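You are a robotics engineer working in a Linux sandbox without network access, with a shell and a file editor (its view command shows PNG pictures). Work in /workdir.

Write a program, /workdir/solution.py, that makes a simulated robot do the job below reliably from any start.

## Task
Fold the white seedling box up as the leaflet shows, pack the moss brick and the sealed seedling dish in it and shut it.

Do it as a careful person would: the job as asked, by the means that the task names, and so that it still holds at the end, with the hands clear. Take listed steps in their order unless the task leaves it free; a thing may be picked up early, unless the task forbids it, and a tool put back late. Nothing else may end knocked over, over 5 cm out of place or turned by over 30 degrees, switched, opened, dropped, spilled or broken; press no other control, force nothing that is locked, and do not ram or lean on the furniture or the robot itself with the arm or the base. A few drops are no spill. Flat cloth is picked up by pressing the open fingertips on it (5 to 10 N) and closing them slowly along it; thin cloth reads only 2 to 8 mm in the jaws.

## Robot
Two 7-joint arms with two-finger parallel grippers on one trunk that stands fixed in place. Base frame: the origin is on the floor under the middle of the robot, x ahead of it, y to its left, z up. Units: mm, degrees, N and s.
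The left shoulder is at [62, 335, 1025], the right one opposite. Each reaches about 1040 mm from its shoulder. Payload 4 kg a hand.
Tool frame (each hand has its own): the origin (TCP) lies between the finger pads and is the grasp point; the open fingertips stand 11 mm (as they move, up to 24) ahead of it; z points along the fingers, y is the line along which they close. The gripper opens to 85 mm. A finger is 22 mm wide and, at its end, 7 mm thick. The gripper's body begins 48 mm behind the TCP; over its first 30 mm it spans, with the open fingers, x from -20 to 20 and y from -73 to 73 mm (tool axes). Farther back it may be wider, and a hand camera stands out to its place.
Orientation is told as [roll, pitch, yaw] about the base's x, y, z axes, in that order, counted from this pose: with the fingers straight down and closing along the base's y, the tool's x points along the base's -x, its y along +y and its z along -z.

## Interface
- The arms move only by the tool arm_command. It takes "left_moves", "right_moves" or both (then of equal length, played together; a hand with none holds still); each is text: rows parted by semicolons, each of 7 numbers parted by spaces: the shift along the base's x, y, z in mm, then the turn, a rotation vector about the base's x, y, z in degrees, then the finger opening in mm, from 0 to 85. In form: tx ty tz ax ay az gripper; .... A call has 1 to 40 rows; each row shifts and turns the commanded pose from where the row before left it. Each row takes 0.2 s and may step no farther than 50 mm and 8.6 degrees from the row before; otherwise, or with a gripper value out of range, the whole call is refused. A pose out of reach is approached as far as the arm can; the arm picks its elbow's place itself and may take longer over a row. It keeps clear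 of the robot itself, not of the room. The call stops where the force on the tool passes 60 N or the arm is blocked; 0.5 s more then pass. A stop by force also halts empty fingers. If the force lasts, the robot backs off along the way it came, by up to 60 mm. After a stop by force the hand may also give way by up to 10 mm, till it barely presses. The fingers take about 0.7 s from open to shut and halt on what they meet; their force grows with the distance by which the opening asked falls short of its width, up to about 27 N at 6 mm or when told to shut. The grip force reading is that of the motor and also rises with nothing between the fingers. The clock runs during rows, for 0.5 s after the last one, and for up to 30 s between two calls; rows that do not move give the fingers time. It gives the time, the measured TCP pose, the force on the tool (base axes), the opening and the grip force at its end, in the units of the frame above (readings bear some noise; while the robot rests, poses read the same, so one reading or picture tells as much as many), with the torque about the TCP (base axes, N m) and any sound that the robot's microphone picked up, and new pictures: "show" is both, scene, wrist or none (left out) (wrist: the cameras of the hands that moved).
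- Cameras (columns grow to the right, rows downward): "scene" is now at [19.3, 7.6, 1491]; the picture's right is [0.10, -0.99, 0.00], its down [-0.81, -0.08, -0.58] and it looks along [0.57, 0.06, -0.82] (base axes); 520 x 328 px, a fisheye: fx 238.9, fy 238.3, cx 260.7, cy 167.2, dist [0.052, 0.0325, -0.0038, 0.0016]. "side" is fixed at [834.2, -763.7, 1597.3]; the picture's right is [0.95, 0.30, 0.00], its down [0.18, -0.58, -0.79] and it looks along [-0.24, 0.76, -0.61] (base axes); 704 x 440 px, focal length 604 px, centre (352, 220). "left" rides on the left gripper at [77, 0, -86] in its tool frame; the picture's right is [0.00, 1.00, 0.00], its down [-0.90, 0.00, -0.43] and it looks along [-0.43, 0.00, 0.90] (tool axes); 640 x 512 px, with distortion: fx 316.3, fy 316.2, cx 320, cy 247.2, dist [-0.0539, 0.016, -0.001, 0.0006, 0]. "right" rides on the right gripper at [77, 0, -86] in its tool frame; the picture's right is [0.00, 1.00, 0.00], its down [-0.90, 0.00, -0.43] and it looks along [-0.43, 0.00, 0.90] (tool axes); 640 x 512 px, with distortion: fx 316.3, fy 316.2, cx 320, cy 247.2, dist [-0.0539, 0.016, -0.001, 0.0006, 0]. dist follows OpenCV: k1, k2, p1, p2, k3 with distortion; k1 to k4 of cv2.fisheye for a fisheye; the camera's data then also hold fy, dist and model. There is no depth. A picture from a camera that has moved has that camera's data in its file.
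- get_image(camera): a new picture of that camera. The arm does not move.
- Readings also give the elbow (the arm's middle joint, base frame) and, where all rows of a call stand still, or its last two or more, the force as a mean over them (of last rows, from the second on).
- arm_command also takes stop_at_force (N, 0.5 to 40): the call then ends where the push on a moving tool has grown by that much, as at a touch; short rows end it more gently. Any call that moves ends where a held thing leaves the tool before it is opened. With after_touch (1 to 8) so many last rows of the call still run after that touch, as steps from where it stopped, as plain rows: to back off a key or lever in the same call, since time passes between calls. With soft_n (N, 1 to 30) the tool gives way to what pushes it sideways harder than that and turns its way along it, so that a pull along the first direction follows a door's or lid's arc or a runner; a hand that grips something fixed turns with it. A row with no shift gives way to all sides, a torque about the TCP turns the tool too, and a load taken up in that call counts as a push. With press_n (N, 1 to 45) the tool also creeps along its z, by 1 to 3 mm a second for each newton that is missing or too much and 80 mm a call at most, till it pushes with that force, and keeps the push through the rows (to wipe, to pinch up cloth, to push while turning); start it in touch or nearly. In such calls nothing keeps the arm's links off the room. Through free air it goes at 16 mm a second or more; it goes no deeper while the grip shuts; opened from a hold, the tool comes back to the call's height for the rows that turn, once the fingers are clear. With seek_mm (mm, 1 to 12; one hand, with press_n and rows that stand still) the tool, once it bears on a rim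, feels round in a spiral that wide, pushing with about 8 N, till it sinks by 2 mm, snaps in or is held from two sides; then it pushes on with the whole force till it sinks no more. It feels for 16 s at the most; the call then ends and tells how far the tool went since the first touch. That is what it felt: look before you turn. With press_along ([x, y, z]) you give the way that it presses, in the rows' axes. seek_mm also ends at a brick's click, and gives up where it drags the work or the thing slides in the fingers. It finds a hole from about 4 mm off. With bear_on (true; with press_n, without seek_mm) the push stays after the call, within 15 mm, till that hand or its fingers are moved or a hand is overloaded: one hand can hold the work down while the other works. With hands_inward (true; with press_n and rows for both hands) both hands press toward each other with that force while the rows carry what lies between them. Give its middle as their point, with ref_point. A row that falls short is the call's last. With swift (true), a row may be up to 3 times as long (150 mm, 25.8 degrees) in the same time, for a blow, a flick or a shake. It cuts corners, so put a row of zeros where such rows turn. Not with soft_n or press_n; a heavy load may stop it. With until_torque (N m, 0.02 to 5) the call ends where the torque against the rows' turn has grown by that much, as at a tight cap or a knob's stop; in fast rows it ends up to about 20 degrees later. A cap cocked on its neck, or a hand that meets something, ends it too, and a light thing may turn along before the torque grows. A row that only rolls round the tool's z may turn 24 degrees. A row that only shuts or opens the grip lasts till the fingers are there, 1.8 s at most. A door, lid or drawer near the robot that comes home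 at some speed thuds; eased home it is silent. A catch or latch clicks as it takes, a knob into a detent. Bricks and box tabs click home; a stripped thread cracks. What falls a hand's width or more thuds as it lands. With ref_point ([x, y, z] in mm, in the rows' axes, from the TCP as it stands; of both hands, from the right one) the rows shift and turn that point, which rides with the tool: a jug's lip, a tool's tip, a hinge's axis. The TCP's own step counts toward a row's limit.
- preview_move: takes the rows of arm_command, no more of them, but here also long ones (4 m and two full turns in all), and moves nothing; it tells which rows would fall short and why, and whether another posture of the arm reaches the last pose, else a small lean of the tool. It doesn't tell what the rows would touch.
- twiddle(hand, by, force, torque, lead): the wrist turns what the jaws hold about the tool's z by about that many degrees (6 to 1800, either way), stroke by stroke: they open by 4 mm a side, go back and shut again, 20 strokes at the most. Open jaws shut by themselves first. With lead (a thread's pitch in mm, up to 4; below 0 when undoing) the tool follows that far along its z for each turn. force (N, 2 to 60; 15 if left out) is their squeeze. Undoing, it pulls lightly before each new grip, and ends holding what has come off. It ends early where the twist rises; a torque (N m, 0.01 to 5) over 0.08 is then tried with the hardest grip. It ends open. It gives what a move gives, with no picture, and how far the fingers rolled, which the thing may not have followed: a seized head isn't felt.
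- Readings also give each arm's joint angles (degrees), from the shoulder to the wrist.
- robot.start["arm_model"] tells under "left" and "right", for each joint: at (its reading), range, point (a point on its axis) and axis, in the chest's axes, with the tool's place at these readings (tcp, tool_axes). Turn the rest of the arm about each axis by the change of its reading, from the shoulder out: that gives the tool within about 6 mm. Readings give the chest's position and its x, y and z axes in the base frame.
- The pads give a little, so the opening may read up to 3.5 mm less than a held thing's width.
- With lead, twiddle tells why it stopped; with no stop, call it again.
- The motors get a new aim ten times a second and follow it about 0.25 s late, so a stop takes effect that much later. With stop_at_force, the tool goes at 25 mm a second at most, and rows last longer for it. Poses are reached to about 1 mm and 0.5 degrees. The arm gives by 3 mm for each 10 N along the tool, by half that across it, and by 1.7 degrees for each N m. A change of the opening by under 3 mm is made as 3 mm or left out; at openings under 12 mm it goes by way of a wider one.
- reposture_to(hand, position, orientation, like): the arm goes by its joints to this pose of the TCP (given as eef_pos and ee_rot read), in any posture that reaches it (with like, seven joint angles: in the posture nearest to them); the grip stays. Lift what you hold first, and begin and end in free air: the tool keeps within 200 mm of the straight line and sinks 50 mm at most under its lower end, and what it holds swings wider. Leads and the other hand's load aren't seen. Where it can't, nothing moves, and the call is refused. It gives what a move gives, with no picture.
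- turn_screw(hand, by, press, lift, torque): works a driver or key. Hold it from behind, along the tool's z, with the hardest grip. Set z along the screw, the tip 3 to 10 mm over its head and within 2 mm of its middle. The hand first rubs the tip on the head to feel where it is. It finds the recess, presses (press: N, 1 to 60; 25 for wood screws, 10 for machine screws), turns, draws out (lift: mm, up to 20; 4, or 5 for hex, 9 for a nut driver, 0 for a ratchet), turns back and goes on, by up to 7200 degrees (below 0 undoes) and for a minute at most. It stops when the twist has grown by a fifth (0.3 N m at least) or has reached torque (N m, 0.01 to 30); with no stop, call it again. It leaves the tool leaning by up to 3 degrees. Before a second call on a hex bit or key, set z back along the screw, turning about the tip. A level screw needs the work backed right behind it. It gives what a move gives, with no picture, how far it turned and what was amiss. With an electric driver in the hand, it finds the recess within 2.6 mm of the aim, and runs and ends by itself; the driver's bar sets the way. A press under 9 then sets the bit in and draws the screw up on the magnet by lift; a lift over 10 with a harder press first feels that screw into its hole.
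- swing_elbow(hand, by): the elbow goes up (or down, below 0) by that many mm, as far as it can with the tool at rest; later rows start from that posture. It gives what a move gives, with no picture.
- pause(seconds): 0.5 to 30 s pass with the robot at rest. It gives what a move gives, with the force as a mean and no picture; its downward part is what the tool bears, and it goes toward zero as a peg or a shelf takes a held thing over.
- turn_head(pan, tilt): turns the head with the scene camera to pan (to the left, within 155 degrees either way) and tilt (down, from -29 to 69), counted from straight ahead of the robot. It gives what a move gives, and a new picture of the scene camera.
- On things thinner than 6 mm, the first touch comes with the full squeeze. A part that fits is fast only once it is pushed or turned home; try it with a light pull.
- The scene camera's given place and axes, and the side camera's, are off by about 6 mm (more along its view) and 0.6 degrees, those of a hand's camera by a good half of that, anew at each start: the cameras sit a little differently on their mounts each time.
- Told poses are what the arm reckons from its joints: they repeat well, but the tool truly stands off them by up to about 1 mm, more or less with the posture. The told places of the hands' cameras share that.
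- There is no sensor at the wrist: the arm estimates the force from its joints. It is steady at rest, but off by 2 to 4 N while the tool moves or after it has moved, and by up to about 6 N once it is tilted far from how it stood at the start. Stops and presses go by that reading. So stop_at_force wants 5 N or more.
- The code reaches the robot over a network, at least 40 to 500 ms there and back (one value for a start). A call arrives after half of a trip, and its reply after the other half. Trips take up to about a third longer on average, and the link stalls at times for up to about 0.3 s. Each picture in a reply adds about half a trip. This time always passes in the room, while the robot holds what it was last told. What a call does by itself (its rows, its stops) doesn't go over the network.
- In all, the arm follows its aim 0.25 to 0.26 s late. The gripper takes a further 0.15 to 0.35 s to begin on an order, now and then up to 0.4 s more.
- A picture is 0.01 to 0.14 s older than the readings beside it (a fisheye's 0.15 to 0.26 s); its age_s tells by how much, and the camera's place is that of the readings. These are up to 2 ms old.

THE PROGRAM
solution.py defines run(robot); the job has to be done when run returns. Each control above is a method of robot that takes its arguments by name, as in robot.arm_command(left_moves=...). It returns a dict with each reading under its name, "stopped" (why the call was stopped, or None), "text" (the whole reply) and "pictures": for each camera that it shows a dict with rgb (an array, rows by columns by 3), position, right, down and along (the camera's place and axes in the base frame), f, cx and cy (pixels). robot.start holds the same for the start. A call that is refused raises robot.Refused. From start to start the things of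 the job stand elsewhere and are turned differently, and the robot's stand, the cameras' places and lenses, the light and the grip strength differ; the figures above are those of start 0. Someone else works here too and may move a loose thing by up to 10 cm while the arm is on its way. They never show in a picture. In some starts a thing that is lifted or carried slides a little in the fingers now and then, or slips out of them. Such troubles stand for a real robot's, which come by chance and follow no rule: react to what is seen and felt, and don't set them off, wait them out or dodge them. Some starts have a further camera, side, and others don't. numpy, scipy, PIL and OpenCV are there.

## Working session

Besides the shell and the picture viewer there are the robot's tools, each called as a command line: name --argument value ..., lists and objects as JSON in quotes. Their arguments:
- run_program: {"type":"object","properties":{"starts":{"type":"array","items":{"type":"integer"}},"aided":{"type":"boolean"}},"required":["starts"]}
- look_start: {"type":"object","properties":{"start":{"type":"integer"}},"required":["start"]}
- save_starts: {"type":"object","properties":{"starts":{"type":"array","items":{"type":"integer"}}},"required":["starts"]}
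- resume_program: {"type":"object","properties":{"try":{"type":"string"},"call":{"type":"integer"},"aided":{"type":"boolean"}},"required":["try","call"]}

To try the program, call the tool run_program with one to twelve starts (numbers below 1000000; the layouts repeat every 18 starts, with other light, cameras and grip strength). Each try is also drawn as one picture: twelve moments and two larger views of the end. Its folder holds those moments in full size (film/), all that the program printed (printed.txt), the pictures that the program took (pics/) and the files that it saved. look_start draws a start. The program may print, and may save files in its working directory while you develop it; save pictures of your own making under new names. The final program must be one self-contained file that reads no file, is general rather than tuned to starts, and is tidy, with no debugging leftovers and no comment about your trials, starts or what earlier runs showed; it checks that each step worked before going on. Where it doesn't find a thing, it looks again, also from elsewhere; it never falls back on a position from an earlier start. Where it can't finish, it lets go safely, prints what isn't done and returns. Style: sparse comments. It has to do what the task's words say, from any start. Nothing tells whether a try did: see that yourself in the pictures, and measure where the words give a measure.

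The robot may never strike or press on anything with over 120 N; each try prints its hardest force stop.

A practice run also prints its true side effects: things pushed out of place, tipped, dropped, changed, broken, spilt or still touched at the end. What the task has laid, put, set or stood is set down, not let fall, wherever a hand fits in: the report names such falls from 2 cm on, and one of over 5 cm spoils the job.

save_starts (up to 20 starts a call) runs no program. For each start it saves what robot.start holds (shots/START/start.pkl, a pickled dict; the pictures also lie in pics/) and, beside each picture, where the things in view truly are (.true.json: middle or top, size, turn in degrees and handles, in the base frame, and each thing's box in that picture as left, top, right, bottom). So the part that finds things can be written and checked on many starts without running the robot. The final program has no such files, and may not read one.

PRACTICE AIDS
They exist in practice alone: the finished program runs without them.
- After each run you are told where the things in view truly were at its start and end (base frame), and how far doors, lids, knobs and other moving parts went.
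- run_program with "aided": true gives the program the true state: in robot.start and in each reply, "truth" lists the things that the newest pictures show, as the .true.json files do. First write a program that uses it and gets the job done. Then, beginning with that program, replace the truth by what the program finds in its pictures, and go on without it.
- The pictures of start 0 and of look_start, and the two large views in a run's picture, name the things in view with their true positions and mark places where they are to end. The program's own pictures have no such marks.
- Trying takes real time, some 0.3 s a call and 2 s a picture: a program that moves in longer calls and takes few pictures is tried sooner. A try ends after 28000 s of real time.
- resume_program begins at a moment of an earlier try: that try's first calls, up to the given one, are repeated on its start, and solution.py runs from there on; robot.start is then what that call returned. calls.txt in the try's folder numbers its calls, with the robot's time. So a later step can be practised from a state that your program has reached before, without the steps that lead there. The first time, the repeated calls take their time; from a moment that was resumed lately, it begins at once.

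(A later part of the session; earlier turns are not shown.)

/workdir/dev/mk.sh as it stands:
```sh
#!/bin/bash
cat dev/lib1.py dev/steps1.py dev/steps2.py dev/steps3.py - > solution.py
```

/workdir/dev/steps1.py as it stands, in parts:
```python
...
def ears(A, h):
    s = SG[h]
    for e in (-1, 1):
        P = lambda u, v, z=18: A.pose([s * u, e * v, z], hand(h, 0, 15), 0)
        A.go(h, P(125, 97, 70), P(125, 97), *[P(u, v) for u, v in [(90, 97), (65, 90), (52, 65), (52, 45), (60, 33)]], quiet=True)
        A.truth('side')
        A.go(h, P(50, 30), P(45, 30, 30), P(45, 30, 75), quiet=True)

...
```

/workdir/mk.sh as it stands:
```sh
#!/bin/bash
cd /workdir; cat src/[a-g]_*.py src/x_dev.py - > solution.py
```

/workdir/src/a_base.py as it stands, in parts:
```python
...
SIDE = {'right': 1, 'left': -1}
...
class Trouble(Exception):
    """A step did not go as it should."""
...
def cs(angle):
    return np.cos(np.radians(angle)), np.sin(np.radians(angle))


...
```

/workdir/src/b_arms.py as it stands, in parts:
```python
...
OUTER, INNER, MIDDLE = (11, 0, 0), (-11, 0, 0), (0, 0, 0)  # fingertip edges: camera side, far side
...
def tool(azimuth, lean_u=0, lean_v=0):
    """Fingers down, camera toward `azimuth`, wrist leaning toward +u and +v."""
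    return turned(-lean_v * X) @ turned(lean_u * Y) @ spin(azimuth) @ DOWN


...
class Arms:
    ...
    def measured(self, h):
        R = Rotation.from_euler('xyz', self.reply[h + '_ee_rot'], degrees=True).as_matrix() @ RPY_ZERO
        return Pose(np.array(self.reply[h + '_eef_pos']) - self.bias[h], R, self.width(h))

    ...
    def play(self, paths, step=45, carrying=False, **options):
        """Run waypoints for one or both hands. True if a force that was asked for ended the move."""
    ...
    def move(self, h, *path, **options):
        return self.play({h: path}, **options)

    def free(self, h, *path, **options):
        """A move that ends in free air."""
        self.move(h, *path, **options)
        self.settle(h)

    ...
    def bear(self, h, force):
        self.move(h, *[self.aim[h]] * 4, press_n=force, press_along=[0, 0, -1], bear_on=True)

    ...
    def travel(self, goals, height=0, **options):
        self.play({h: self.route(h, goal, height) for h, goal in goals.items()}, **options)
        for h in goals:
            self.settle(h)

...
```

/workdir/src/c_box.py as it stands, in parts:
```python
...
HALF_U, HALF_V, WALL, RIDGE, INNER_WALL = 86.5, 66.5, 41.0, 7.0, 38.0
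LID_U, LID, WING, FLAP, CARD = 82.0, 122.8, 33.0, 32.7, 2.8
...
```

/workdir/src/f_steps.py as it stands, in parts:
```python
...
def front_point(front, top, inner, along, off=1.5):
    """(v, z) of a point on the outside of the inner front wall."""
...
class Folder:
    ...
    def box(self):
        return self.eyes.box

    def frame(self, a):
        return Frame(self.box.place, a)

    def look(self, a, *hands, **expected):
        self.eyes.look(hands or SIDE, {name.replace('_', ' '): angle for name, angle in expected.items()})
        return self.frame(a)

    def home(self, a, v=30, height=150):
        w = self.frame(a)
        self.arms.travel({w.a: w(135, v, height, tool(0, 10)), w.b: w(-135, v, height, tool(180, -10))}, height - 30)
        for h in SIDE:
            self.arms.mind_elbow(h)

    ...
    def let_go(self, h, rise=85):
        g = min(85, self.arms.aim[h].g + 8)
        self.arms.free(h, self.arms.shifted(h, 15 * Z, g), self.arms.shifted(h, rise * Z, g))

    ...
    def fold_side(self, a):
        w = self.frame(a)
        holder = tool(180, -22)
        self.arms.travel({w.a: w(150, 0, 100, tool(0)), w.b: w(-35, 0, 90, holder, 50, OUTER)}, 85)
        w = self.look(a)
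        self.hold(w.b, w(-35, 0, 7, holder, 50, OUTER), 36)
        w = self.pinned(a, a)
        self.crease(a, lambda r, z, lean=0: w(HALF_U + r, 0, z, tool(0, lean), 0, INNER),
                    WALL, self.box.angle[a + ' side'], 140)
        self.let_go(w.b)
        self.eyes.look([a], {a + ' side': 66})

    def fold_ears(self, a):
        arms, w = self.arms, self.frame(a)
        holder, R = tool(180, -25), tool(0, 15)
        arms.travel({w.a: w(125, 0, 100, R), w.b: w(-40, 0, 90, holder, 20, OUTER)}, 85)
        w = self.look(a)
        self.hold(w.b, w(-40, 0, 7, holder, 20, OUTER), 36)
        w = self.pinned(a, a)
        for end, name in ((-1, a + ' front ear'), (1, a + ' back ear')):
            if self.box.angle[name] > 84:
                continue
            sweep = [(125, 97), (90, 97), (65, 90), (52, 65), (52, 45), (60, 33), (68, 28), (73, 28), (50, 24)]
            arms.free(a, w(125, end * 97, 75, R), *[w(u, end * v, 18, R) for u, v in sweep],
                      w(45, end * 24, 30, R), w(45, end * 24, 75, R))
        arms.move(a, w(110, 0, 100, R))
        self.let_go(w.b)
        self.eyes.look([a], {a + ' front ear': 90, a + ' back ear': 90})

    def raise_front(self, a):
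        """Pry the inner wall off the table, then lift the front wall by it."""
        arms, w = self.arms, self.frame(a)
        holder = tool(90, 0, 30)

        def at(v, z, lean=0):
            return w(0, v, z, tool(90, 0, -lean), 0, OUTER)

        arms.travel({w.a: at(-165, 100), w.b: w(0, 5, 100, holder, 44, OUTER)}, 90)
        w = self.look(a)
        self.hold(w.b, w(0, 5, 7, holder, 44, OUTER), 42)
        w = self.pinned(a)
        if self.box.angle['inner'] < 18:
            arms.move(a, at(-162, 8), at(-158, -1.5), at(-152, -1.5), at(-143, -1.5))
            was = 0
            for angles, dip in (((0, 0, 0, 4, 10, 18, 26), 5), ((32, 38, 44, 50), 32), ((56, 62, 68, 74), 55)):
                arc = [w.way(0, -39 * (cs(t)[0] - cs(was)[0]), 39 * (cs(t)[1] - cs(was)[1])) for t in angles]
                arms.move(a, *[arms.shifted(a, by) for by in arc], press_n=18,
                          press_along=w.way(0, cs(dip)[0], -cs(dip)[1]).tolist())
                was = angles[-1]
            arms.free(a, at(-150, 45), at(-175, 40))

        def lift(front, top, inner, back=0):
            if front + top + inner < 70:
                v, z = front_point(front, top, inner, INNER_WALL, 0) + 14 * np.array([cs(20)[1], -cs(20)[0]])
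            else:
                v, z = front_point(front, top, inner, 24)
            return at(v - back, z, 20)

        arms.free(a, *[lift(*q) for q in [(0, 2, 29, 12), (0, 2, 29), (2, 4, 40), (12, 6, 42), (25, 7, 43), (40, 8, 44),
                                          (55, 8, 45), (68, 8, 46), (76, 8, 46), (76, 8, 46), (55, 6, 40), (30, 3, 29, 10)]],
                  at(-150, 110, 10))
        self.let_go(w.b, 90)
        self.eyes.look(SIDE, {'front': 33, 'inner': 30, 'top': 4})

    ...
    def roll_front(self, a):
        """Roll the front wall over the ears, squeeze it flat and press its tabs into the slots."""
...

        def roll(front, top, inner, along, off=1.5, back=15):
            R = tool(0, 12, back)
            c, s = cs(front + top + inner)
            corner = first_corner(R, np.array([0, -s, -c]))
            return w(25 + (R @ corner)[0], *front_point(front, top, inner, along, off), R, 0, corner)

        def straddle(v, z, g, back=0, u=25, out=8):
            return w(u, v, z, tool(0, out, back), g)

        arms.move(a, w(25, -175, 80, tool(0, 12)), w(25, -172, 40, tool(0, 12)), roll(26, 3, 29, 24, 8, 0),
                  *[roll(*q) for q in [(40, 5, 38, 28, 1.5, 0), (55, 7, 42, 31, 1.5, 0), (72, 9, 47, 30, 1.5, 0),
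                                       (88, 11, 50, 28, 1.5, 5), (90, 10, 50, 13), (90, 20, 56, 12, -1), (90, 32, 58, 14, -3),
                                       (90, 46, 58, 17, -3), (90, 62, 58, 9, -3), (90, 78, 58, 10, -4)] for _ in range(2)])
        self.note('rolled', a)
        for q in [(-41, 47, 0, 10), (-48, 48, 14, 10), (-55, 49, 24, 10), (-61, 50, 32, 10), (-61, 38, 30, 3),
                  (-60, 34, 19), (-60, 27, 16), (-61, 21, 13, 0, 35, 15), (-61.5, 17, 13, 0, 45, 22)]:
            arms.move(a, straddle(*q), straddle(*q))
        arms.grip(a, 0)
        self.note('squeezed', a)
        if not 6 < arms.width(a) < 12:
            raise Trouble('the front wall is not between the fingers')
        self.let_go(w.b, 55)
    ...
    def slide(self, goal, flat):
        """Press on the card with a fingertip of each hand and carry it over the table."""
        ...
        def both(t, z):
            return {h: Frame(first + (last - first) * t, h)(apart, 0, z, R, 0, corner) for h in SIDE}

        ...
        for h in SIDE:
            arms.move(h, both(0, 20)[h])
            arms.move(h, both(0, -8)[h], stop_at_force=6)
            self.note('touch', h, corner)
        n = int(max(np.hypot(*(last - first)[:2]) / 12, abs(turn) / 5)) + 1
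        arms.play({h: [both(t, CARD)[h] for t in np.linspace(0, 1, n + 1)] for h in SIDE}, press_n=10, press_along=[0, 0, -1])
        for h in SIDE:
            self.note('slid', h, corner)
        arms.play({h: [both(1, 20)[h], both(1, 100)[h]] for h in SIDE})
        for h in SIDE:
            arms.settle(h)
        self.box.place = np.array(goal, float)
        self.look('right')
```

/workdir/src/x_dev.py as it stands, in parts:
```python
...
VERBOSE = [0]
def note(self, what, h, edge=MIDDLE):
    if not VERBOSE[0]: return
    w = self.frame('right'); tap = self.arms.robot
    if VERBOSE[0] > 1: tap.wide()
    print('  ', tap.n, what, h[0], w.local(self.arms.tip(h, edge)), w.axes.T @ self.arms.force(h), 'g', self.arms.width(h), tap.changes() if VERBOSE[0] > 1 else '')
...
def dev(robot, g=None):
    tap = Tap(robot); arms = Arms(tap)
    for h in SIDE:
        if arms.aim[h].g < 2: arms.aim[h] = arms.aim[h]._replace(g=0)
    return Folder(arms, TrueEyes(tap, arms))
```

resume_program --try "runs/058_start13" --call 12 --aided true

```text
start 13: the program ran to its end; ended at 38 s after 25 calls; force stops 0; side effects: none; picture: runs/059_start13/film.png
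truly, at the start (base frame, mm): white seedling box middle [478.0, 129.0, 741.0], turned -78.0 degrees; moss brick middle [712.0, -54.0, 748.0], turned 27.0 degrees; white seedling box inside top [479.0, 129.0, 743.0], turned -78.0 degrees; sealed seedling dish middle [546.0, -74.0, 748.0], turned 115.0 degrees; white seedling box right side middle [500.0, 24.0, 741.0], turned to 0.0 degrees (shut 90.0, open 0.0); red vent plug middle [728.0, -170.0, 750.0], turned 135.0 degrees; white seedling box right front ear middle [413.0, 6.0, 741.0], turned to -0.0 degrees (shut 90.0, open 0.0); white seedling box left side middle [456.0, 234.0, 741.0], turned to 0.0 degrees (shut 90.0, open 0.0); white seedling box right back ear middle [584.0, 42.0, 741.0], turned to 0.0 degrees (shut 90.0, open 0.0); white seedling box left back ear middle [541.0, 251.0, 741.0], turned to 0.0 degrees (shut 90.0, open 0.0); white seedling box left front ear middle [369.0, 216.0, 741.0], turned to -0.0 degrees (shut 90.0, open 0.0); white seedling box back wall middle [563.0, 147.0, 741.0], turned to -0.0 degrees (shut 90.0, open 0.0); red vent plug middle [774.0, -216.0, 750.0], turned 135.0 degrees; white seedling box left lid wing middle [626.0, 259.0, 741.0], turned to 0.0 degrees (shut 90.0, open 0.0); white seedling box front wall middle [392.0, 111.0, 741.0], turned to -0.0 degrees (shut 90.0, open 0.0); white seedling box right lid wing middle [666.0, 69.0, 741.0], turned to 0.0 degrees (shut 90.0, open 0.0)
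truly, at the end (base frame, mm): white seedling box middle [464.0, 119.0, 741.0], turned -79.0 degrees; moss brick middle [712.0, -54.0, 748.0], turned 27.0 degrees; white seedling box inside top [466.0, 119.0, 743.0], turned -79.0 degrees; sealed seedling dish middle [546.0, -74.0, 748.0], turned 115.0 degrees; white seedling box left back ear middle [529.0, 240.0, 743.0], turned to 1.3 degrees (shut 90.0, open 0.0); white seedling box back wall middle [550.0, 135.0, 742.0], turned to 0.1 degrees (shut 90.0, open 0.0); white seedling box right side middle [484.0, 14.0, 742.0], turned to 0.5 degrees (shut 90.0, open 0.0); white seedling box right back ear middle [569.0, 30.0, 742.0], turned to 0.7 degrees (shut 90.0, open 0.0); white seedling box left side middle [444.0, 224.0, 742.0], turned to 1.3 degrees (shut 90.0, open 0.0); white seedling box left lid wing middle [615.0, 246.0, 742.0], turned to 0.1 degrees (shut 90.0, open 0.0); white seedling box lid middle [630.0, 150.0, 742.0], turned to -0.1 degrees (shut 90.0, open 0.0); white seedling box front wall middle [378.0, 103.0, 742.0], turned to 0.2 degrees (shut 90.0, open 0.0); white seedling box right lid wing middle [651.0, 55.0, 742.0], turned to 0.0 degrees (shut 90.0, open 0.0); white seedling box right front ear middle [396.0, -2.0, 742.0], turned to -0.0 degrees (shut 90.0, open 0.0); white seedling box left front ear middle [357.0, 208.0, 742.0], turned to -0.0 degrees (shut 90.0, open 0.0); white seedling box wall top middle [355.0, 99.0, 742.0], turned to -0.0 degrees (shut 90.0, open 0.0)
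truly, parts that move: white seedling box right side turns from 90 (shut) to 0 (open) degrees: 0 at the start, 0 to 0.5 on the way, 0.5 at the end; white seedling box right front ear turns from 90 (shut) to 0 (open) degrees: -0 at the start, -0 to -0 on the way, -0 at the end; white seedling box left side turns from 90 (shut) to 0 (open) degrees: 0 at the start, 0 to 1.3 on the way, 1.3 at the end; white seedling box right back ear turns from 90 (shut) to 0 (open) degrees: 0 at the start, 0 to 0.7 on the way, 0.7 at the end; white seedling box left back ear turns from 90 (shut) to 0 (open) degrees: 0 at the start, 0 to 1.4 on the way, 1.3 at the end; white seedling box left front ear turns from 90 (shut) to 0 (open) degrees: -0 at the start, -0 to -0 on the way, -0 at the end; white seedling box back wall turns from 90 (shut) to 0 (open) degrees: -0 at the start, -0 to 0.1 on the way, 0.1 at the end; white seedling box left lid wing turns from 90 (shut) to 0 (open) degrees: 0 at the start, 0 to 0.1 on the way, 0.1 at the end
   2 press r [42.3 46.6  5.8] [ 1.4 -0.5  3.1] g 0.0 @479,130,-78 
   3 press l [-42.4  59.5   6.1] [-0.2 -2.2  2.9] g 0.0 
   5 slid r [38.9 27.5  5.9] [2.5 2.3 2.4] g 0.0 @465,129,-79 
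   6 slid l [-45.9  40.2   6. ] [2.  1.8 1.8] g 0.0 
   8 press r [38.8 26.9  5.8] [1.9 2.3 2.4] g 0.0 
   9 press l [-45.9  40.    5.9] [1.8 1.4 2.5] g 0.0 
   11 slid r [22.6 50.3  5.8] [ 2.2 -1.8  3.4] g 0.0 @480,145,-79 
   12 slid l [-60.8  62.8   6. ] [ 2.8 -3.1  3.6] g 0.0 
   14 press r [22.6 50.3  5.6] [ 2.6 -2.3  5. ] g 0.0 
   15 press l [-60.9  62.8   5.7] [ 3.2 -3.5  5.5] g 0.0 
   17 slid r [50.1 44.5  5.6] [-2.3  0.7  5.9] g 0.0 @481,122,-80 
   18 slid l [-33.9  58.5   5.4] [-3.4  1.5  6.7] g 0.0 
   20 press r [50.6 44.4  5.6] [-2.3  0.4  6. ] g 0.0 
   21 press l [-33.5  58.4   5.5] [-2.6  1.4  5.6] g 0.0 
   23 slid r [49.2 26.5  5.8] [2.7 3.  3.8] g 0.0 @465,119,-79 
   24 slid l [-35.4  39.9   5.5] [1.  4.  6.2] g 0.0
```

```bash
cd /workdir && python3 - <<'E'
s=open('src/f_steps.py').read()
a=s.index("        for h in SIDE:\n            arms.move(h, both(0, 20)[h])"); b=s.index("        arms.play({h: [both(1, 20)[h]")
s=s[:a]+'''        depth = {}
        for h in SIDE:
            arms.move(h, both(0, 20)[h])
            if not arms.move(h, both(0, -8)[h], stop_at_force=6):
                raise Trouble('no table under the card')
            depth[h] = arms.measured(h).p[2] - both(0, 0)[h].p[2] - 2.5
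            self.note('touch %.1f' % (depth[h] + 2.5), h)
        n = int(max(np.hypot(*(last - first)[:2]) / 9, abs(turn) / 4)) + 1
        arms.play({h: [both(t, depth[h])[h] for t in (0, *np.linspace(0, 1, n + 1), 1)] for h in SIDE})
        for h in SIDE:
            self.note('slid', h)
'''+s[b:]
open('src/f_steps.py','w').write(s)
E
./mk.sh <<'E'
import time
def run(robot):
    t0 = time.time()
    F = dev(robot); A = F.arms
    VERBOSE[0] = 1
    F.home('right', height=220)
    F.look('right')
    F.slide(np.array([450, 120, -85.]), True)
    for h in SIDE: F.fold_side(h)
    for h in SIDE: F.fold_ears(h)
    F.raise_front('right')
    VERBOSE[0] = 2
    F.roll_front('right')
    print(time.time() - t0, A.reply['clock'])
E
```

```text
(no output)
```

run_program --starts '[13]' --aided true

```text
start 13: the program crashed; ended at 169 s after 107 calls; force stops 0; side effects: seedling box right front ear is still touched; seedling box right back ear is still touched; seedling box left back ear is still touched; picture: runs/060_start13/film.png
truly, at the start (base frame, mm): white seedling box middle [478.0, 129.0, 741.0], turned -78.0 degrees; moss brick middle [712.0, -54.0, 748.0], turned 27.0 degrees; white seedling box inside top [479.0, 129.0, 743.0], turned -78.0 degrees; sealed seedling dish middle [546.0, -74.0, 748.0], turned 115.0 degrees; white seedling box right side middle [500.0, 24.0, 741.0], turned to 0.0 degrees (shut 90.0, open 0.0); red vent plug middle [728.0, -170.0, 750.0], turned 135.0 degrees; white seedling box right front ear middle [413.0, 6.0, 741.0], turned to -0.0 degrees (shut 90.0, open 0.0); white seedling box left side middle [456.0, 234.0, 741.0], turned to 0.0 degrees (shut 90.0, open 0.0); white seedling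 box right back ear middle [584.0, 42.0, 741.0], turned to 0.0 degrees (shut 90.0, open 0.0); white seedling box left back ear middle [541.0, 251.0, 741.0], turned to 0.0 degrees (shut 90.0, open 0.0); white seedling box left front ear middle [369.0, 216.0, 741.0], turned to -0.0 degrees (shut 90.0, open 0.0); white seedling box back wall middle [563.0, 147.0, 741.0], turned to -0.0 degrees (shut 90.0, open 0.0); red vent plug middle [774.0, -216.0, 750.0], turned 135.0 degrees; white seedling box left lid wing middle [626.0, 259.0, 741.0], turned to 0.0 degrees (shut 90.0, open 0.0); white seedling box front wall middle [392.0, 111.0, 741.0], turned to -0.0 degrees (shut 90.0, open 0.0); white seedling box right lid wing middle [666.0, 69.0, 741.0], turned to 0.0 degrees (shut 90.0, open 0.0)
truly, at the end (base frame, mm): white seedling box middle [460.0, 122.0, 742.0], turned -84.0 degrees; moss brick middle [712.0, -54.0, 748.0], turned 27.0 degrees; white seedling box inside top [462.0, 122.0, 744.0], turned -84.0 degrees; sealed seedling dish middle [546.0, -74.0, 748.0], turned 115.0 degrees; white seedling box right front ear middle [404.0, 56.0, 763.0], turned to 89.3 degrees (shut 90.0, open 0.0); white seedling box back wall middle [547.0, 131.0, 741.0], turned to 0.9 degrees (shut 90.0, open 0.0); white seedling box right back ear middle [535.0, 67.0, 761.0], turned to 76.0 degrees (shut 90.0, open 0.0); white seedling box front wall middle [376.0, 113.0, 754.0], turned to 30.2 degrees (shut 90.0, open 0.0); white seedling box left back ear middle [521.0, 192.0, 761.0], turned to 80.1 degrees (shut 90.0, open 0.0); white seedling box wall top middle [356.0, 111.0, 766.0], turned to 4.2 degrees (shut 90.0, open 0.0); white seedling box inner wall middle [353.0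, 111.0, 788.0], turned to 54.9 degrees (shut 90.0, open 0.0); white seedling box right side middle [469.0, 37.0, 763.0], turned to 92.3 degrees (shut 90.0, open 0.0); white seedling box lid middle [628.0, 140.0, 742.0], turned to -0.1 degrees (shut 90.0, open 0.0); white seedling box left side middle [451.0, 207.0, 763.0], turned to 92.3 degrees (shut 90.0, open 0.0); white seedling box left front ear middle [390.0, 175.0, 763.0], turned to 87.9 degrees (shut 90.0, open 0.0); white seedling box right lid wing middle [641.0, 44.0, 742.0], turned to 0.1 degrees (shut 90.0, open 0.0)
truly, parts that move: white seedling box right side turns from 90 (shut) to 0 (open) degrees: 0 at the start, 0 to 134.7 on the way, 92.3 at the end; white seedling box right front ear turns from 90 (shut) to 0 (open) degrees: -0 at the start, -1.1 to 89.3 on the way, 89.3 at the end; white seedling box left side turns from 90 (shut) to 0 (open) degrees: 0 at the start, 0 to 135.9 on the way, 92.3 at the end; white seedling box right back ear turns from 90 (shut) to 0 (open) degrees: 0 at the start, -1 to 82.8 on the way, 76 at the end; white seedling box left back ear turns from 90 (shut) to 0 (open) degrees: 0 at the start, -2.7 to 82.6 on the way, 80.1 at the end; white seedling box left front ear turns from 90 (shut) to 0 (open) degrees: -0 at the start, -2.7 to 89.3 on the way, 87.9 at the end; white seedling box back wall turns from 90 (shut) to 0 (open) degrees: -0 at the start, -0 to 3.7 on the way, 0.9 at the end; white seedling box left lid wing turns from 90 (shut) to 0 (open) degrees: 0 at the start, 0 to 0 on the way, 0 at the end
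 look 5 @478,129,-78 
   10 touch 1.7 r [42.2 47.   5.9] [ 1.9 -1.1  3.2] g 0.0 
   12 touch 1.8 l [-42.7  59.9   6.1] [ 0.5 -1.2  1.5] g 0.0 
   13 slid r [50.6 13.3  5.8] [3.  0.9 3.4] g 0.0 
   13 slid l [-31.5  36.7   5.5] [-0.9  3.8  6. ] g 0.0 
 look 16 @458,120,-82 
 look 30 rs 68
 look 44 ls 69
 look 56 rbe 83 rfe 82 rs 62
 look 68 @460,121,-82 lbe 82 lfe 82 ls 63
 look 85 @462,121,-82 FRO 25 INN 35 TOP 5
 look 94 @460,122,-84 BAC 4 FRO 4 lbe 80 ls 92 rbe 77 rs 91
   96 rolled r [ 24.8 -47.2  38.3] [0.8 0.2 7.8] g 0.0 BAC 1 FRO 79 INN 114 lfe 89 rfe 89 TOP 15
   107 squeezed r [ 44.8 -63.3  17.5] [-0.6 -0.9  1.6] g 3.2 FRO 30 INN 55 TOP 4
Traceback (most recent call last):
  File "solution.py", line 794, in run
    F.roll_front('right')
    ~~~~~~~~~~~~^^^^^^^^^
  File "solution.py", line 557, in roll_front
    raise Trouble('the front wall is not between the fingers')
<run_path>.Trouble: the front wall is not between the fingers
```

```bash
cd /workdir && python3 - <<'E'
s=open('src/f_steps.py').read()
s=s.replace("""WALL, self.box.angle[a + ' side'], 140)""","""WALL, self.box.angle[a + ' side'], 185)""").replace("{a + ' side': 66}","{a + ' side': 91}")
s=s.replace("holder, R = tool(180, -25), tool(0, 15)","holder, R = tool(180, -25), tool(0, 8)")
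s=s.replace("sweep = [(125, 97), (90, 97), (65, 90), (52, 65), (52, 45), (60, 33), (68, 28), (73, 28), (50, 24)]","sweep = [(115, 97), (90, 97), (65, 90), (52, 65), (52, 45), (60, 33), (66, 28), (70, 28), (70, 28), (50, 24)]")
s=s.replace("arms.free(a, w(125, end * 97, 75, R)","arms.free(a, w(115, end * 97, 75, R)")
s=s.replace("holder = tool(90, 0, 30)","holder = tool(90, 0, 33)")
s=s.replace("w(0, 5, 100, holder, 44, OUTER)","w(0, 18, 100, holder, 20, OUTER)").replace("w(0, 5, 7, holder, 44, OUTER)","w(0, 18, 7, holder, 20, OUTER)")
a=s.index("        arms.free(a, *[lift(*q)"); b=s.index("        def roll(front")
s=s[:a]+'''        self.note('pried', a)
        for q in [(0, 2, 29, 12), (0, 2, 29), (2, 4, 40), (12, 6, 42), (25, 7, 43), (40, 8, 44),
                                          (55, 8, 45), (68, 8, 46), (80, 8, 46), (55, 6, 40), (30, 3, 29, 10)]:
            arms.move(a, lift(*q))
            self.note('lift', a)
        arms.free(a, at(-150, 110, 10))

    def roll_front(self, a):
        """Roll the front wall over the ears, squeeze it flat and press its tabs into the slots."""
        arms, w = self.arms, self.frame(a)
        arms.travel({a: w(40, -140, 110, tool(0, 12))}, 90)
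        self.eyes.look(SIDE, {'front': 35, 'inner': 30, 'top': 4})
        w = self.frame(a)

'''+s[b:]
open('src/f_steps.py','w').write(s)
E
./mk.sh <<'E'
def run(robot):
    F = dev(robot); A = F.arms
    VERBOSE[0] = 1
    for h in SIDE: F.fold_side(h)
    for h in SIDE: F.fold_ears(h)
    VERBOSE[0] = 2
    F.raise_front('right')
    F.roll_front('right')
E
python3 dev/mock.py 13 2>&1 | grep -v ' g '; sed -n 14,18p runs/060_start13/calls.txt | cut -c1-80
```

```text
 look 3 @478,129,-78 
14 27.8 s arm_command
15 27.8 s get_image
16 28.0 s get_image
17 30.7 s arm_command
18 30.8 s get_image
```

resume_program --try "runs/060_start13" --call 16 --aided true

```text
start 13: the program crashed; ended at 89 s after 36 calls; force stops 1, the hardest at 60 N; side effects: seedling box is still touched; picture: runs/061_start13/film.png
truly, at the start (base frame, mm): white seedling box middle [478.0, 129.0, 741.0], turned -78.0 degrees; moss brick middle [712.0, -54.0, 748.0], turned 27.0 degrees; white seedling box inside top [479.0, 129.0, 743.0], turned -78.0 degrees; sealed seedling dish middle [546.0, -74.0, 748.0], turned 115.0 degrees; white seedling box right side middle [500.0, 24.0, 741.0], turned to 0.0 degrees (shut 90.0, open 0.0); red vent plug middle [728.0, -170.0, 750.0], turned 135.0 degrees; white seedling box right front ear middle [413.0, 6.0, 741.0], turned to -0.0 degrees (shut 90.0, open 0.0); white seedling box left side middle [456.0, 234.0, 741.0], turned to 0.0 degrees (shut 90.0, open 0.0); white seedling box right back ear middle [584.0, 42.0, 741.0], turned to 0.0 degrees (shut 90.0, open 0.0); white seedling box left back ear middle [541.0, 251.0, 741.0], turned to 0.0 degrees (shut 90.0, open 0.0); white seedling box left front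 ear middle [369.0, 216.0, 741.0], turned to -0.0 degrees (shut 90.0, open 0.0); white seedling box back wall middle [563.0, 147.0, 741.0], turned to -0.0 degrees (shut 90.0, open 0.0); red vent plug middle [774.0, -216.0, 750.0], turned 135.0 degrees; white seedling box left lid wing middle [626.0, 259.0, 741.0], turned to 0.0 degrees (shut 90.0, open 0.0); white seedling box front wall middle [392.0, 111.0, 741.0], turned to -0.0 degrees (shut 90.0, open 0.0); white seedling box right lid wing middle [666.0, 69.0, 741.0], turned to 0.0 degrees (shut 90.0, open 0.0)
truly, at the end (base frame, mm): white seedling box middle [494.0, 137.0, 741.0], turned -76.0 degrees; moss brick middle [712.0, -54.0, 748.0], turned 27.0 degrees; white seedling box inside top [496.0, 137.0, 743.0], turned -76.0 degrees; sealed seedling dish middle [546.0, -74.0, 748.0], turned 115.0 degrees; white seedling box right front ear middle [430.0, 26.0, 761.0], turned to -8.7 degrees (shut 90.0, open 0.0); white seedling box left side middle [473.0, 224.0, 762.0], turned to 81.5 degrees (shut 90.0, open 0.0); white seedling box wall top middle [386.0, 110.0, 742.0], turned to -0.2 degrees (shut 90.0, open 0.0); white seedling box inner wall middle [363.0, 105.0, 742.0], turned to 0.8 degrees (shut 90.0, open 0.0); white seedling box front wall middle [409.0, 116.0, 742.0], turned to 0.1 degrees (shut 90.0, open 0.0); white seedling box left front ear middle [388.0, 218.0, 759.0], turned to -36.0 degrees (shut 90.0, open 0.0); white seedling box back wall middle [579.0, 158.0, 742.0], turned to 0.0 degrees (shut 90.0, open 0.0); white seedling box left back ear middle [549.0, 256.0, 760.0], turned to -35.5 degrees (shut 90.0, open 0.0); white seedling box right side middle [515.0, 51.0, 762.0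], turned to 84.4 degrees (shut 90.0, open 0.0); white seedling box right back ear middle [599.0, 58.0, 761.0], turned to -32.9 degrees (shut 90.0, open 0.0); white seedling box lid middle [658.0, 177.0, 742.0], turned to -0.0 degrees (shut 90.0, open 0.0); white seedling box left lid wing middle [638.0, 272.0, 742.0], turned to 0.0 degrees (shut 90.0, open 0.0)
truly, parts that move: white seedling box right side turns from 90 (shut) to 0 (open) degrees: 0 at the start, 0 to 151.5 on the way, 84.4 at the end; white seedling box right front ear turns from 90 (shut) to 0 (open) degrees: -0 at the start, -42.2 to -0 on the way, -8.7 at the end; white seedling box left side turns from 90 (shut) to 0 (open) degrees: 0 at the start, 0 to 160.6 on the way, 81.5 at the end; white seedling box right back ear turns from 90 (shut) to 0 (open) degrees: 0 at the start, -42.1 to 0.5 on the way, -32.9 at the end; white seedling box left back ear turns from 90 (shut) to 0 (open) degrees: 0 at the start, -73.6 to 0.5 on the way, -35.5 at the end; white seedling box left front ear turns from 90 (shut) to 0 (open) degrees: -0 at the start, -73.6 to -0 on the way, -36 at the end; white seedling box back wall turns from 90 (shut) to 0 (open) degrees: -0 at the start, -0 to 0.3 on the way, 0 at the end; white seedling box left lid wing turns from 90 (shut) to 0 (open) degrees: 0 at the start, 0 to 0 on the way, 0 at the end
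 look 3 @458,120,-82 
 look 14 rbe -34 rfe -33 rs 80
 look 28 @460,120,-82 lbe -36 lfe -36 ls 81
  STOP 36 stopped in row 10 (left hand): the force on the tool passed its limit at 60 N (the reading
Traceback (most recent call last):
  File "solution.py", line 765, in run
    for h in SIDE: F.fold_ears(h)
                   ~~~~~~~~~~~^^^
  File "solution.py", line 467, in fold_ears
    arms.free(a, w(115, end * 97, 75, R), *[w(u, end * v, 18, R) for u, v in sweep],
    ~~~~~~~~~^^^^^^^^^^^^^^^^^^^^^^^^^^^^^^^^^^^^^^^^^^^^^^^^^^^^^^^^^^^^^^^^^^^^^^^
  File "solution.py", line 251, in free
    self.move(h, *path, **options)
    ~~~~~~~~~^^^^^^^^^^^^^^^^^^^^^
  File "solution.py", line 247, in move
    return self.play({h: path}, **options)
           ~~~~~~~~~^^^^^^^^^^^^^^^^^^^^^^
  File "solution.py", line 243, in play
    raise Trouble(stopped or 'a pose is out of reach')
<run_path>.Trouble: stopped in row 10 (left hand): the force on the tool passed its limit at 60 N (the readings are from after the stop); the commanded pose is now the measured one
```

```bash
cd /workdir && python3 - <<'E'
s=open('src/f_steps.py').read()
s=s.replace("""WALL, self.box.angle[a + ' side'], 185)""","""WALL, self.box.angle[a + ' side'], 141)""").replace("{a + ' side': 91}","{a + ' side': 68}")
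s=s.replace("holder, R = tool(180, -25), tool(0, 8)","holder, R = tool(180, -25), tool(0, 15)")
s=s.replace("sweep = [(115, 97), (90, 97), (65, 90), (52, 65), (52, 45), (60, 33), (66, 28), (70, 28), (70, 28), (50, 24)]","flat = HALF_U - 14 + 18 / np.tan(np.radians(self.box.angle[a + ' side'] - 4))\n            sweep = [(125, 97), (90, 97), (65, 90), (52, 65), (54, 45), (63, 33), (flat - 6, 28), (flat, 28), (flat, 28), (50, 24)]")
s=s.replace("arms.free(a, w(115, end * 97, 75, R)","arms.free(a, w(125, end * 97, 75, R)")
s=s.replace("holder = tool(90, 0, 33)","holder = tool(90, 0, 30)")
s=s.replace("w(0, 18, 100, holder, 20, OUTER)","w(0, 5, 100, holder, 44, OUTER)").replace("w(0, 18, 7, holder, 20, OUTER)","w(0, 5, 7, holder, 44, OUTER)")
a=s.index("        arms.free(a, at(-150, 110, 10))"); b=s.index("        def roll(front")
s=s[:a]+'''        arms.free(a, at(-150, 110, 10))
        self.let_go(w.b, 90)
        self.eyes.look(SIDE, {'front': 33, 'inner': 30, 'top': 4})

    def hold_ears(self, a):
        """Stand both sides up and keep them so by pressing on the back ears."""
        arms, w = self.arms, self.frame(a)

        def on_ear(side, up):
            c, s = cs(side)
            return w(46 - (HALF_U + 33 * c - 41 * s), 64, CARD / 2 + 33 * s + 41 * c + up, tool(90, 0, 12), 85)

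        def on_side(u, z):
            return w(u, 10, z, tool(0, 15), 0, INNER)

        arms.travel({w.a: on_side(125, 100), w.b: on_ear(63, 55)}, 95)
        w = self.look(a)
        start = self.box.angle[w.b + ' side']
        arms.play({w.b: [on_ear(start, up) for up in (40, 10, -3)], w.a: [on_side(120, 80), on_side(120, 25), on_side(106, 25)]})
        arms.play({w.b: [on_ear(side, -3) for side in np.linspace(start, 90, 5)[1:]],
                   w.a: [on_side(u, 25) for u in (98, 93, 88, 85)]})
        arms.bear(w.b, 20)
        arms.free(a, on_side(110, 30), on_side(120, 100))

    def roll_front(self, a):
        """Roll the front wall over the ears, squeeze it flat and press its tabs into the slots."""
        arms = self.arms
        self.hold_ears(a)
        w = self.frame(a)
        arms.travel({a: w(50, -120, 110, tool(0, 12))}, 90)
        self.eyes.look([a], {'left side': 91, 'right side': 91, 'front': 22})
        w = self.frame(a)

'''+s[b:]
open('src/f_steps.py','w').write(s)
E
./mk.sh <<'E'
def run(robot):
    F = dev(robot); A = F.arms
    VERBOSE[0] = 1
    for h in SIDE: F.fold_side(h)
    for h in SIDE: F.fold_ears(h)
    VERBOSE[0] = 2
    F.raise_front('right')
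    F.roll_front('right')
E
python3 dev/mock.py 13 2>&1 | grep -v ' g '
```

```text
 look 3 @478,129,-78 
```

resume_program --try "runs/060_start13" --call 16 --aided true

```text
start 13: the program crashed; ended at 180 s after 114 calls; force stops 0; side effects: seedling box inner is still touched; seedling box right front ear is still touched; seedling box right back ear is still touched; seedling box left back ear is still touched; picture: runs/062_start13/film.png
truly, at the start (base frame, mm): white seedling box middle [478.0, 129.0, 741.0], turned -78.0 degrees; moss brick middle [712.0, -54.0, 748.0], turned 27.0 degrees; white seedling box inside top [479.0, 129.0, 743.0], turned -78.0 degrees; sealed seedling dish middle [546.0, -74.0, 748.0], turned 115.0 degrees; white seedling box right side middle [500.0, 24.0, 741.0], turned to 0.0 degrees (shut 90.0, open 0.0); red vent plug middle [728.0, -170.0, 750.0], turned 135.0 degrees; white seedling box right front ear middle [413.0, 6.0, 741.0], turned to -0.0 degrees (shut 90.0, open 0.0); white seedling box left side middle [456.0, 234.0, 741.0], turned to 0.0 degrees (shut 90.0, open 0.0); white seedling box right back ear middle [584.0, 42.0, 741.0], turned to 0.0 degrees (shut 90.0, open 0.0); white seedling box left back ear middle [541.0, 251.0, 741.0], turned to 0.0 degrees (shut 90.0, open 0.0); white seedling box left front ear middle [369.0, 216.0, 741.0], turned to -0.0 degrees (shut 90.0, open 0.0); white seedling box back wall middle [563.0, 147.0, 741.0], turned to -0.0 degrees (shut 90.0, open 0.0); red vent plug middle [774.0, -216.0, 750.0], turned 135.0 degrees; white seedling box left lid wing middle [626.0, 259.0, 741.0], turned to 0.0 degrees (shut 90.0, open 0.0); white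 seedling box front wall middle [392.0, 111.0, 741.0], turned to -0.0 degrees (shut 90.0, open 0.0); white seedling box right lid wing middle [666.0, 69.0, 741.0], turned to 0.0 degrees (shut 90.0, open 0.0)
truly, at the end (base frame, mm): white seedling box middle [463.0, 121.0, 741.0], turned -85.0 degrees; white seedling box inside top [464.0, 121.0, 743.0], turned -85.0 degrees; sealed seedling dish middle [546.0, -74.0, 748.0], turned 115.0 degrees; white seedling box right front ear middle [405.0, 56.0, 761.0], turned to 89.8 degrees (shut 90.0, open 0.0); white seedling box back wall middle [550.0, 129.0, 742.0], turned to 0.6 degrees (shut 90.0, open 0.0); white seedling box inner wall middle [377.0, 113.0, 762.0], turned to 154.6 degrees (shut 90.0, open 0.0); white seedling box right back ear middle [535.0, 65.0, 761.0], turned to 82.2 degrees (shut 90.0, open 0.0); white seedling box front wall middle [379.0, 113.0, 753.0], turned to 34.9 degrees (shut 90.0, open 0.0); white seedling box left back ear middle [520.0, 189.0, 761.0], turned to 90.8 degrees (shut 90.0, open 0.0); white seedling box wall top middle [361.0, 112.0, 768.0], turned to 15.0 degrees (shut 90.0, open 0.0); white seedling box right side middle [471.0, 36.0, 762.0], turned to 92.3 degrees (shut 90.0, open 0.0); white seedling box lid middle [631.0, 137.0, 742.0], turned to -0.2 degrees (shut 90.0, open 0.0); white seedling box left side middle [455.0, 206.0, 762.0], turned to 92.3 degrees (shut 90.0, open 0.0); white seedling box left front ear middle [394.0, 175.0, 761.0], turned to 89.7 degrees (shut 90.0, open 0.0); white seedling box right lid wing middle [643.0, 40.0, 742.0], turned to 0.1 degrees (shut 90.0, open 0.0); white seedling box left lid wing middle [625.0, 234.0, 742.0],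 turned to 0.0 degrees (shut 90.0, open 0.0)
truly, parts that move: white seedling box right side turns from 90 (shut) to 0 (open) degrees: 0 at the start, 0 to 135.5 on the way, 92.3 at the end; white seedling box right front ear turns from 90 (shut) to 0 (open) degrees: -0 at the start, -2.1 to 89.8 on the way, 89.8 at the end; white seedling box left side turns from 90 (shut) to 0 (open) degrees: 0 at the start, 0 to 136 on the way, 92.3 at the end; white seedling box right back ear turns from 90 (shut) to 0 (open) degrees: 0 at the start, -2.1 to 87.2 on the way, 82.2 at the end; white seedling box left back ear turns from 90 (shut) to 0 (open) degrees: 0 at the start, -3.1 to 90.9 on the way, 90.8 at the end; white seedling box left front ear turns from 90 (shut) to 0 (open) degrees: -0 at the start, -3.1 to 89.7 on the way, 89.7 at the end; white seedling box back wall turns from 90 (shut) to 0 (open) degrees: -0 at the start, -0 to 0.9 on the way, 0.6 at the end; white seedling box left lid wing turns from 90 (shut) to 0 (open) degrees: 0 at the start, 0 to 0 on the way, 0 at the end
 look 3 @458,120,-82 
 look 14 rs 69
 look 28 ls 70
 look 40 rbe 87 rfe 87 rs 54
 look 52 lbe 86 lfe 86 ls 54
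   66 pried r [   1.3 -183.9   40.7] [ 2.  -1.4  0. ] g 0.0 @462,121,-82 INN 37
   68 lift r [  -0.2 -165.     4.2] [ 1.3 -1.5 -0.1] g 0.0 
   70 lift r [  -0.5 -153.5    4.2] [ 2.5 -1.7  1.2] g 0.0 
   72 lift r [  -0.9 -146.6   13.5] [ 1.2 -2.5  0.4] g 0.0 INN 40 TOP 2
   74 lift r [  -1.1 -138.2   27.4] [ 0.8 -2.9 -2.8] g 0.0 FRO 7 INN 48 TOP 5
   76 lift r [  -0.5 -128.4   40.3] [ 2.7 -3.4 -2.9] g 0.0 FRO 14 INN 56 TOP 7
   78 lift r [  -0.6 -114.7   52.4] [ 2.2 -4.2 -1.8] g 0.0 FRO 24 INN 63
   80 lift r [ -1.1 -98.6  60.2] [ 1.5 -5.3 -0.9] g 0.0 FRO 37 INN 67 TOP 10
   82 lift r [ -1.1 -82.8  63.7] [ 1.9 -4.4  1.7] g 0.0 FRO 48 INN 69
   84 lift r [ -1.2 -68.7  63.5] [ 1.6 -4.2  2.5] g 0.0 FRO 60
   86 lift r [  -0.2 -100.8   61.4] [1.3 0.9 0.7] g 0.0 FRO 39 INN 61 TOP 8
   88 lift r [  -0.5 -141.1   41.9] [ 0.9  0.4 -0.4] g 0.0 FRO 27 INN 38 TOP 2
 look 101 @463,121,-85 FRO 24 lbe 90 ls 92 rbe 82 rs 92
   103 rolled r [ 24.5 -46.3  36.4] [1.9 0.1 7.4] g 0.0 FRO 82 INN 119 lfe 90 rfe 90 TOP 12
   114 squeezed r [ 43.2 -63.3  18.7] [ 1.2 -2.9  6.6] g 2.8 FRO 35 INN 155 TOP 15
Traceback (most recent call last):
  File "solution.py", line 793, in run
    F.roll_front('right')
    ~~~~~~~~~~~~^^^^^^^^^
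  File "solution.py", line 561, in roll_front
    raise Trouble('the front wall is not between the fingers')
<run_path>.Trouble: the front wall is not between the fingers
```

```bash
cd /workdir && python3 - <<'E'
s=open('src/f_steps.py').read()
s=s.replace("holder, R = tool(180, -25), tool(0, 15)","holder, R = tool(180, -25), tool(0, 10)")
a=s.index("            flat = HALF_U - 14"); b=s.index("        arms.move(a, w(110, 0, 100, R))")
s=s[:a]+'''            sweep = [(125, 97, 18), (90, 97, 14), (65, 90, 10), (50, 65, 9), (50, 42, 9), (58, 26, 9),
                     (67, 18, 9), (73, 16, 9), (73, 16, 9), (48, 14, 12), (44, 14, 30), (44, 14, 80)]
            arms.free(a, w(125, end * 97, 80, R), *[w(u, end * v, z, R) for u, v, z in sweep])
'''+s[b:]
s=s.replace("(((0, 0, 0, 4, 10, 18, 26), 5), ((32, 38, 44, 50), 32), ((56, 62, 68, 74), 55))","(((0, 0, 0, 4, 10, 18, 26), 5), ((32, 38, 44, 50, 52), 32))")
s=s.replace("arms.free(a, at(-150, 45), at(-175, 40))","arms.free(a, at(-156, 36), at(-180, 36))\n            self.eyes.look([a], {'inner': 22})")
a=s.index("        def lift(front"); b=s.index("        arms.free(a, at(-150, 110, 10))")
s=s[:a]+'''        rest = self.box.angle['inner']
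        bent = 1.4 * rest + 6

        def lift(front, top, inner, back=0):
            if front + top + inner < 70:
                v, z = front_point(front, top, inner, INNER_WALL, 0) + 9 * np.array([cs(20)[1], -cs(20)[0]])
            else:
                v, z = front_point(front, top, inner, 31)
            return at(v - back, max(z, 8.5), 20)

        for q in [(0, 1, rest, 12), (0, 1, rest), (10, 5, bent - 3), *[(t, 7, bent) for t in (22, 34, 46, 58, 70, 80)],
                  (55, 4, rest + 6), (35, 2, rest, 10)]:
            arms.move(a, lift(*q))
            self.note('lift', a)
'''+s[b:]
a=s.index("        def roll(front"); b=s.index("        self.note('rolled', a)")
s=s[:a]+'''        def finger(v, z, back=0, g=0, u=25, out=8):
            return w(u, v, z, tool(0, out, back), g)

        arms.move(a, finger(-165, 90, -10), finger(-160, 28, -18))
        for q in [(-140, 30, -18), (-122, 34, -15), (-104, 38, -9), (-88, 41, -3), (-78, 43), (-73, 48), (-67, 51, 3), (-61, 51, 6),
                  (-55, 48, 9), (-49, 44, 12), (-44, 38, 15), (-40, 31, 15), (-39, 24, 15)]:
            arms.move(a, finger(*q))
            self.note('roll', a)
        return
'''+s[b:]
open('src/f_steps.py','w').write(s)
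s=open('src/x_dev.py').read()
s+='''def away(F):
    F.arms.robot.turn_head(pan=150, tilt=-20)
'''
open('src/x_dev.py','w').write(s)
E
./mk.sh <<'E'
def run(robot):
    F = dev(robot); A = F.arms
    VERBOSE[0] = 1
    for h in SIDE: F.fold_ears(h)
    VERBOSE[0] = 2
    F.raise_front('right')
    F.roll_front('right')
    away(F)
E
python3 dev/mock.py 13 2>&1 | grep -v ' g '; sed -n 42,46p runs/062_start13/calls.txt | cut -c1-80
```

```text
 look 3 @478,129,-78 
  mock: right stretch 465 roll -174 [378.  79. 802.]
42 72.3 s arm_command
43 74.3 s arm_command
44 74.4 s get_image
45 77.0 s arm_command
46 77.1 s get_image
```

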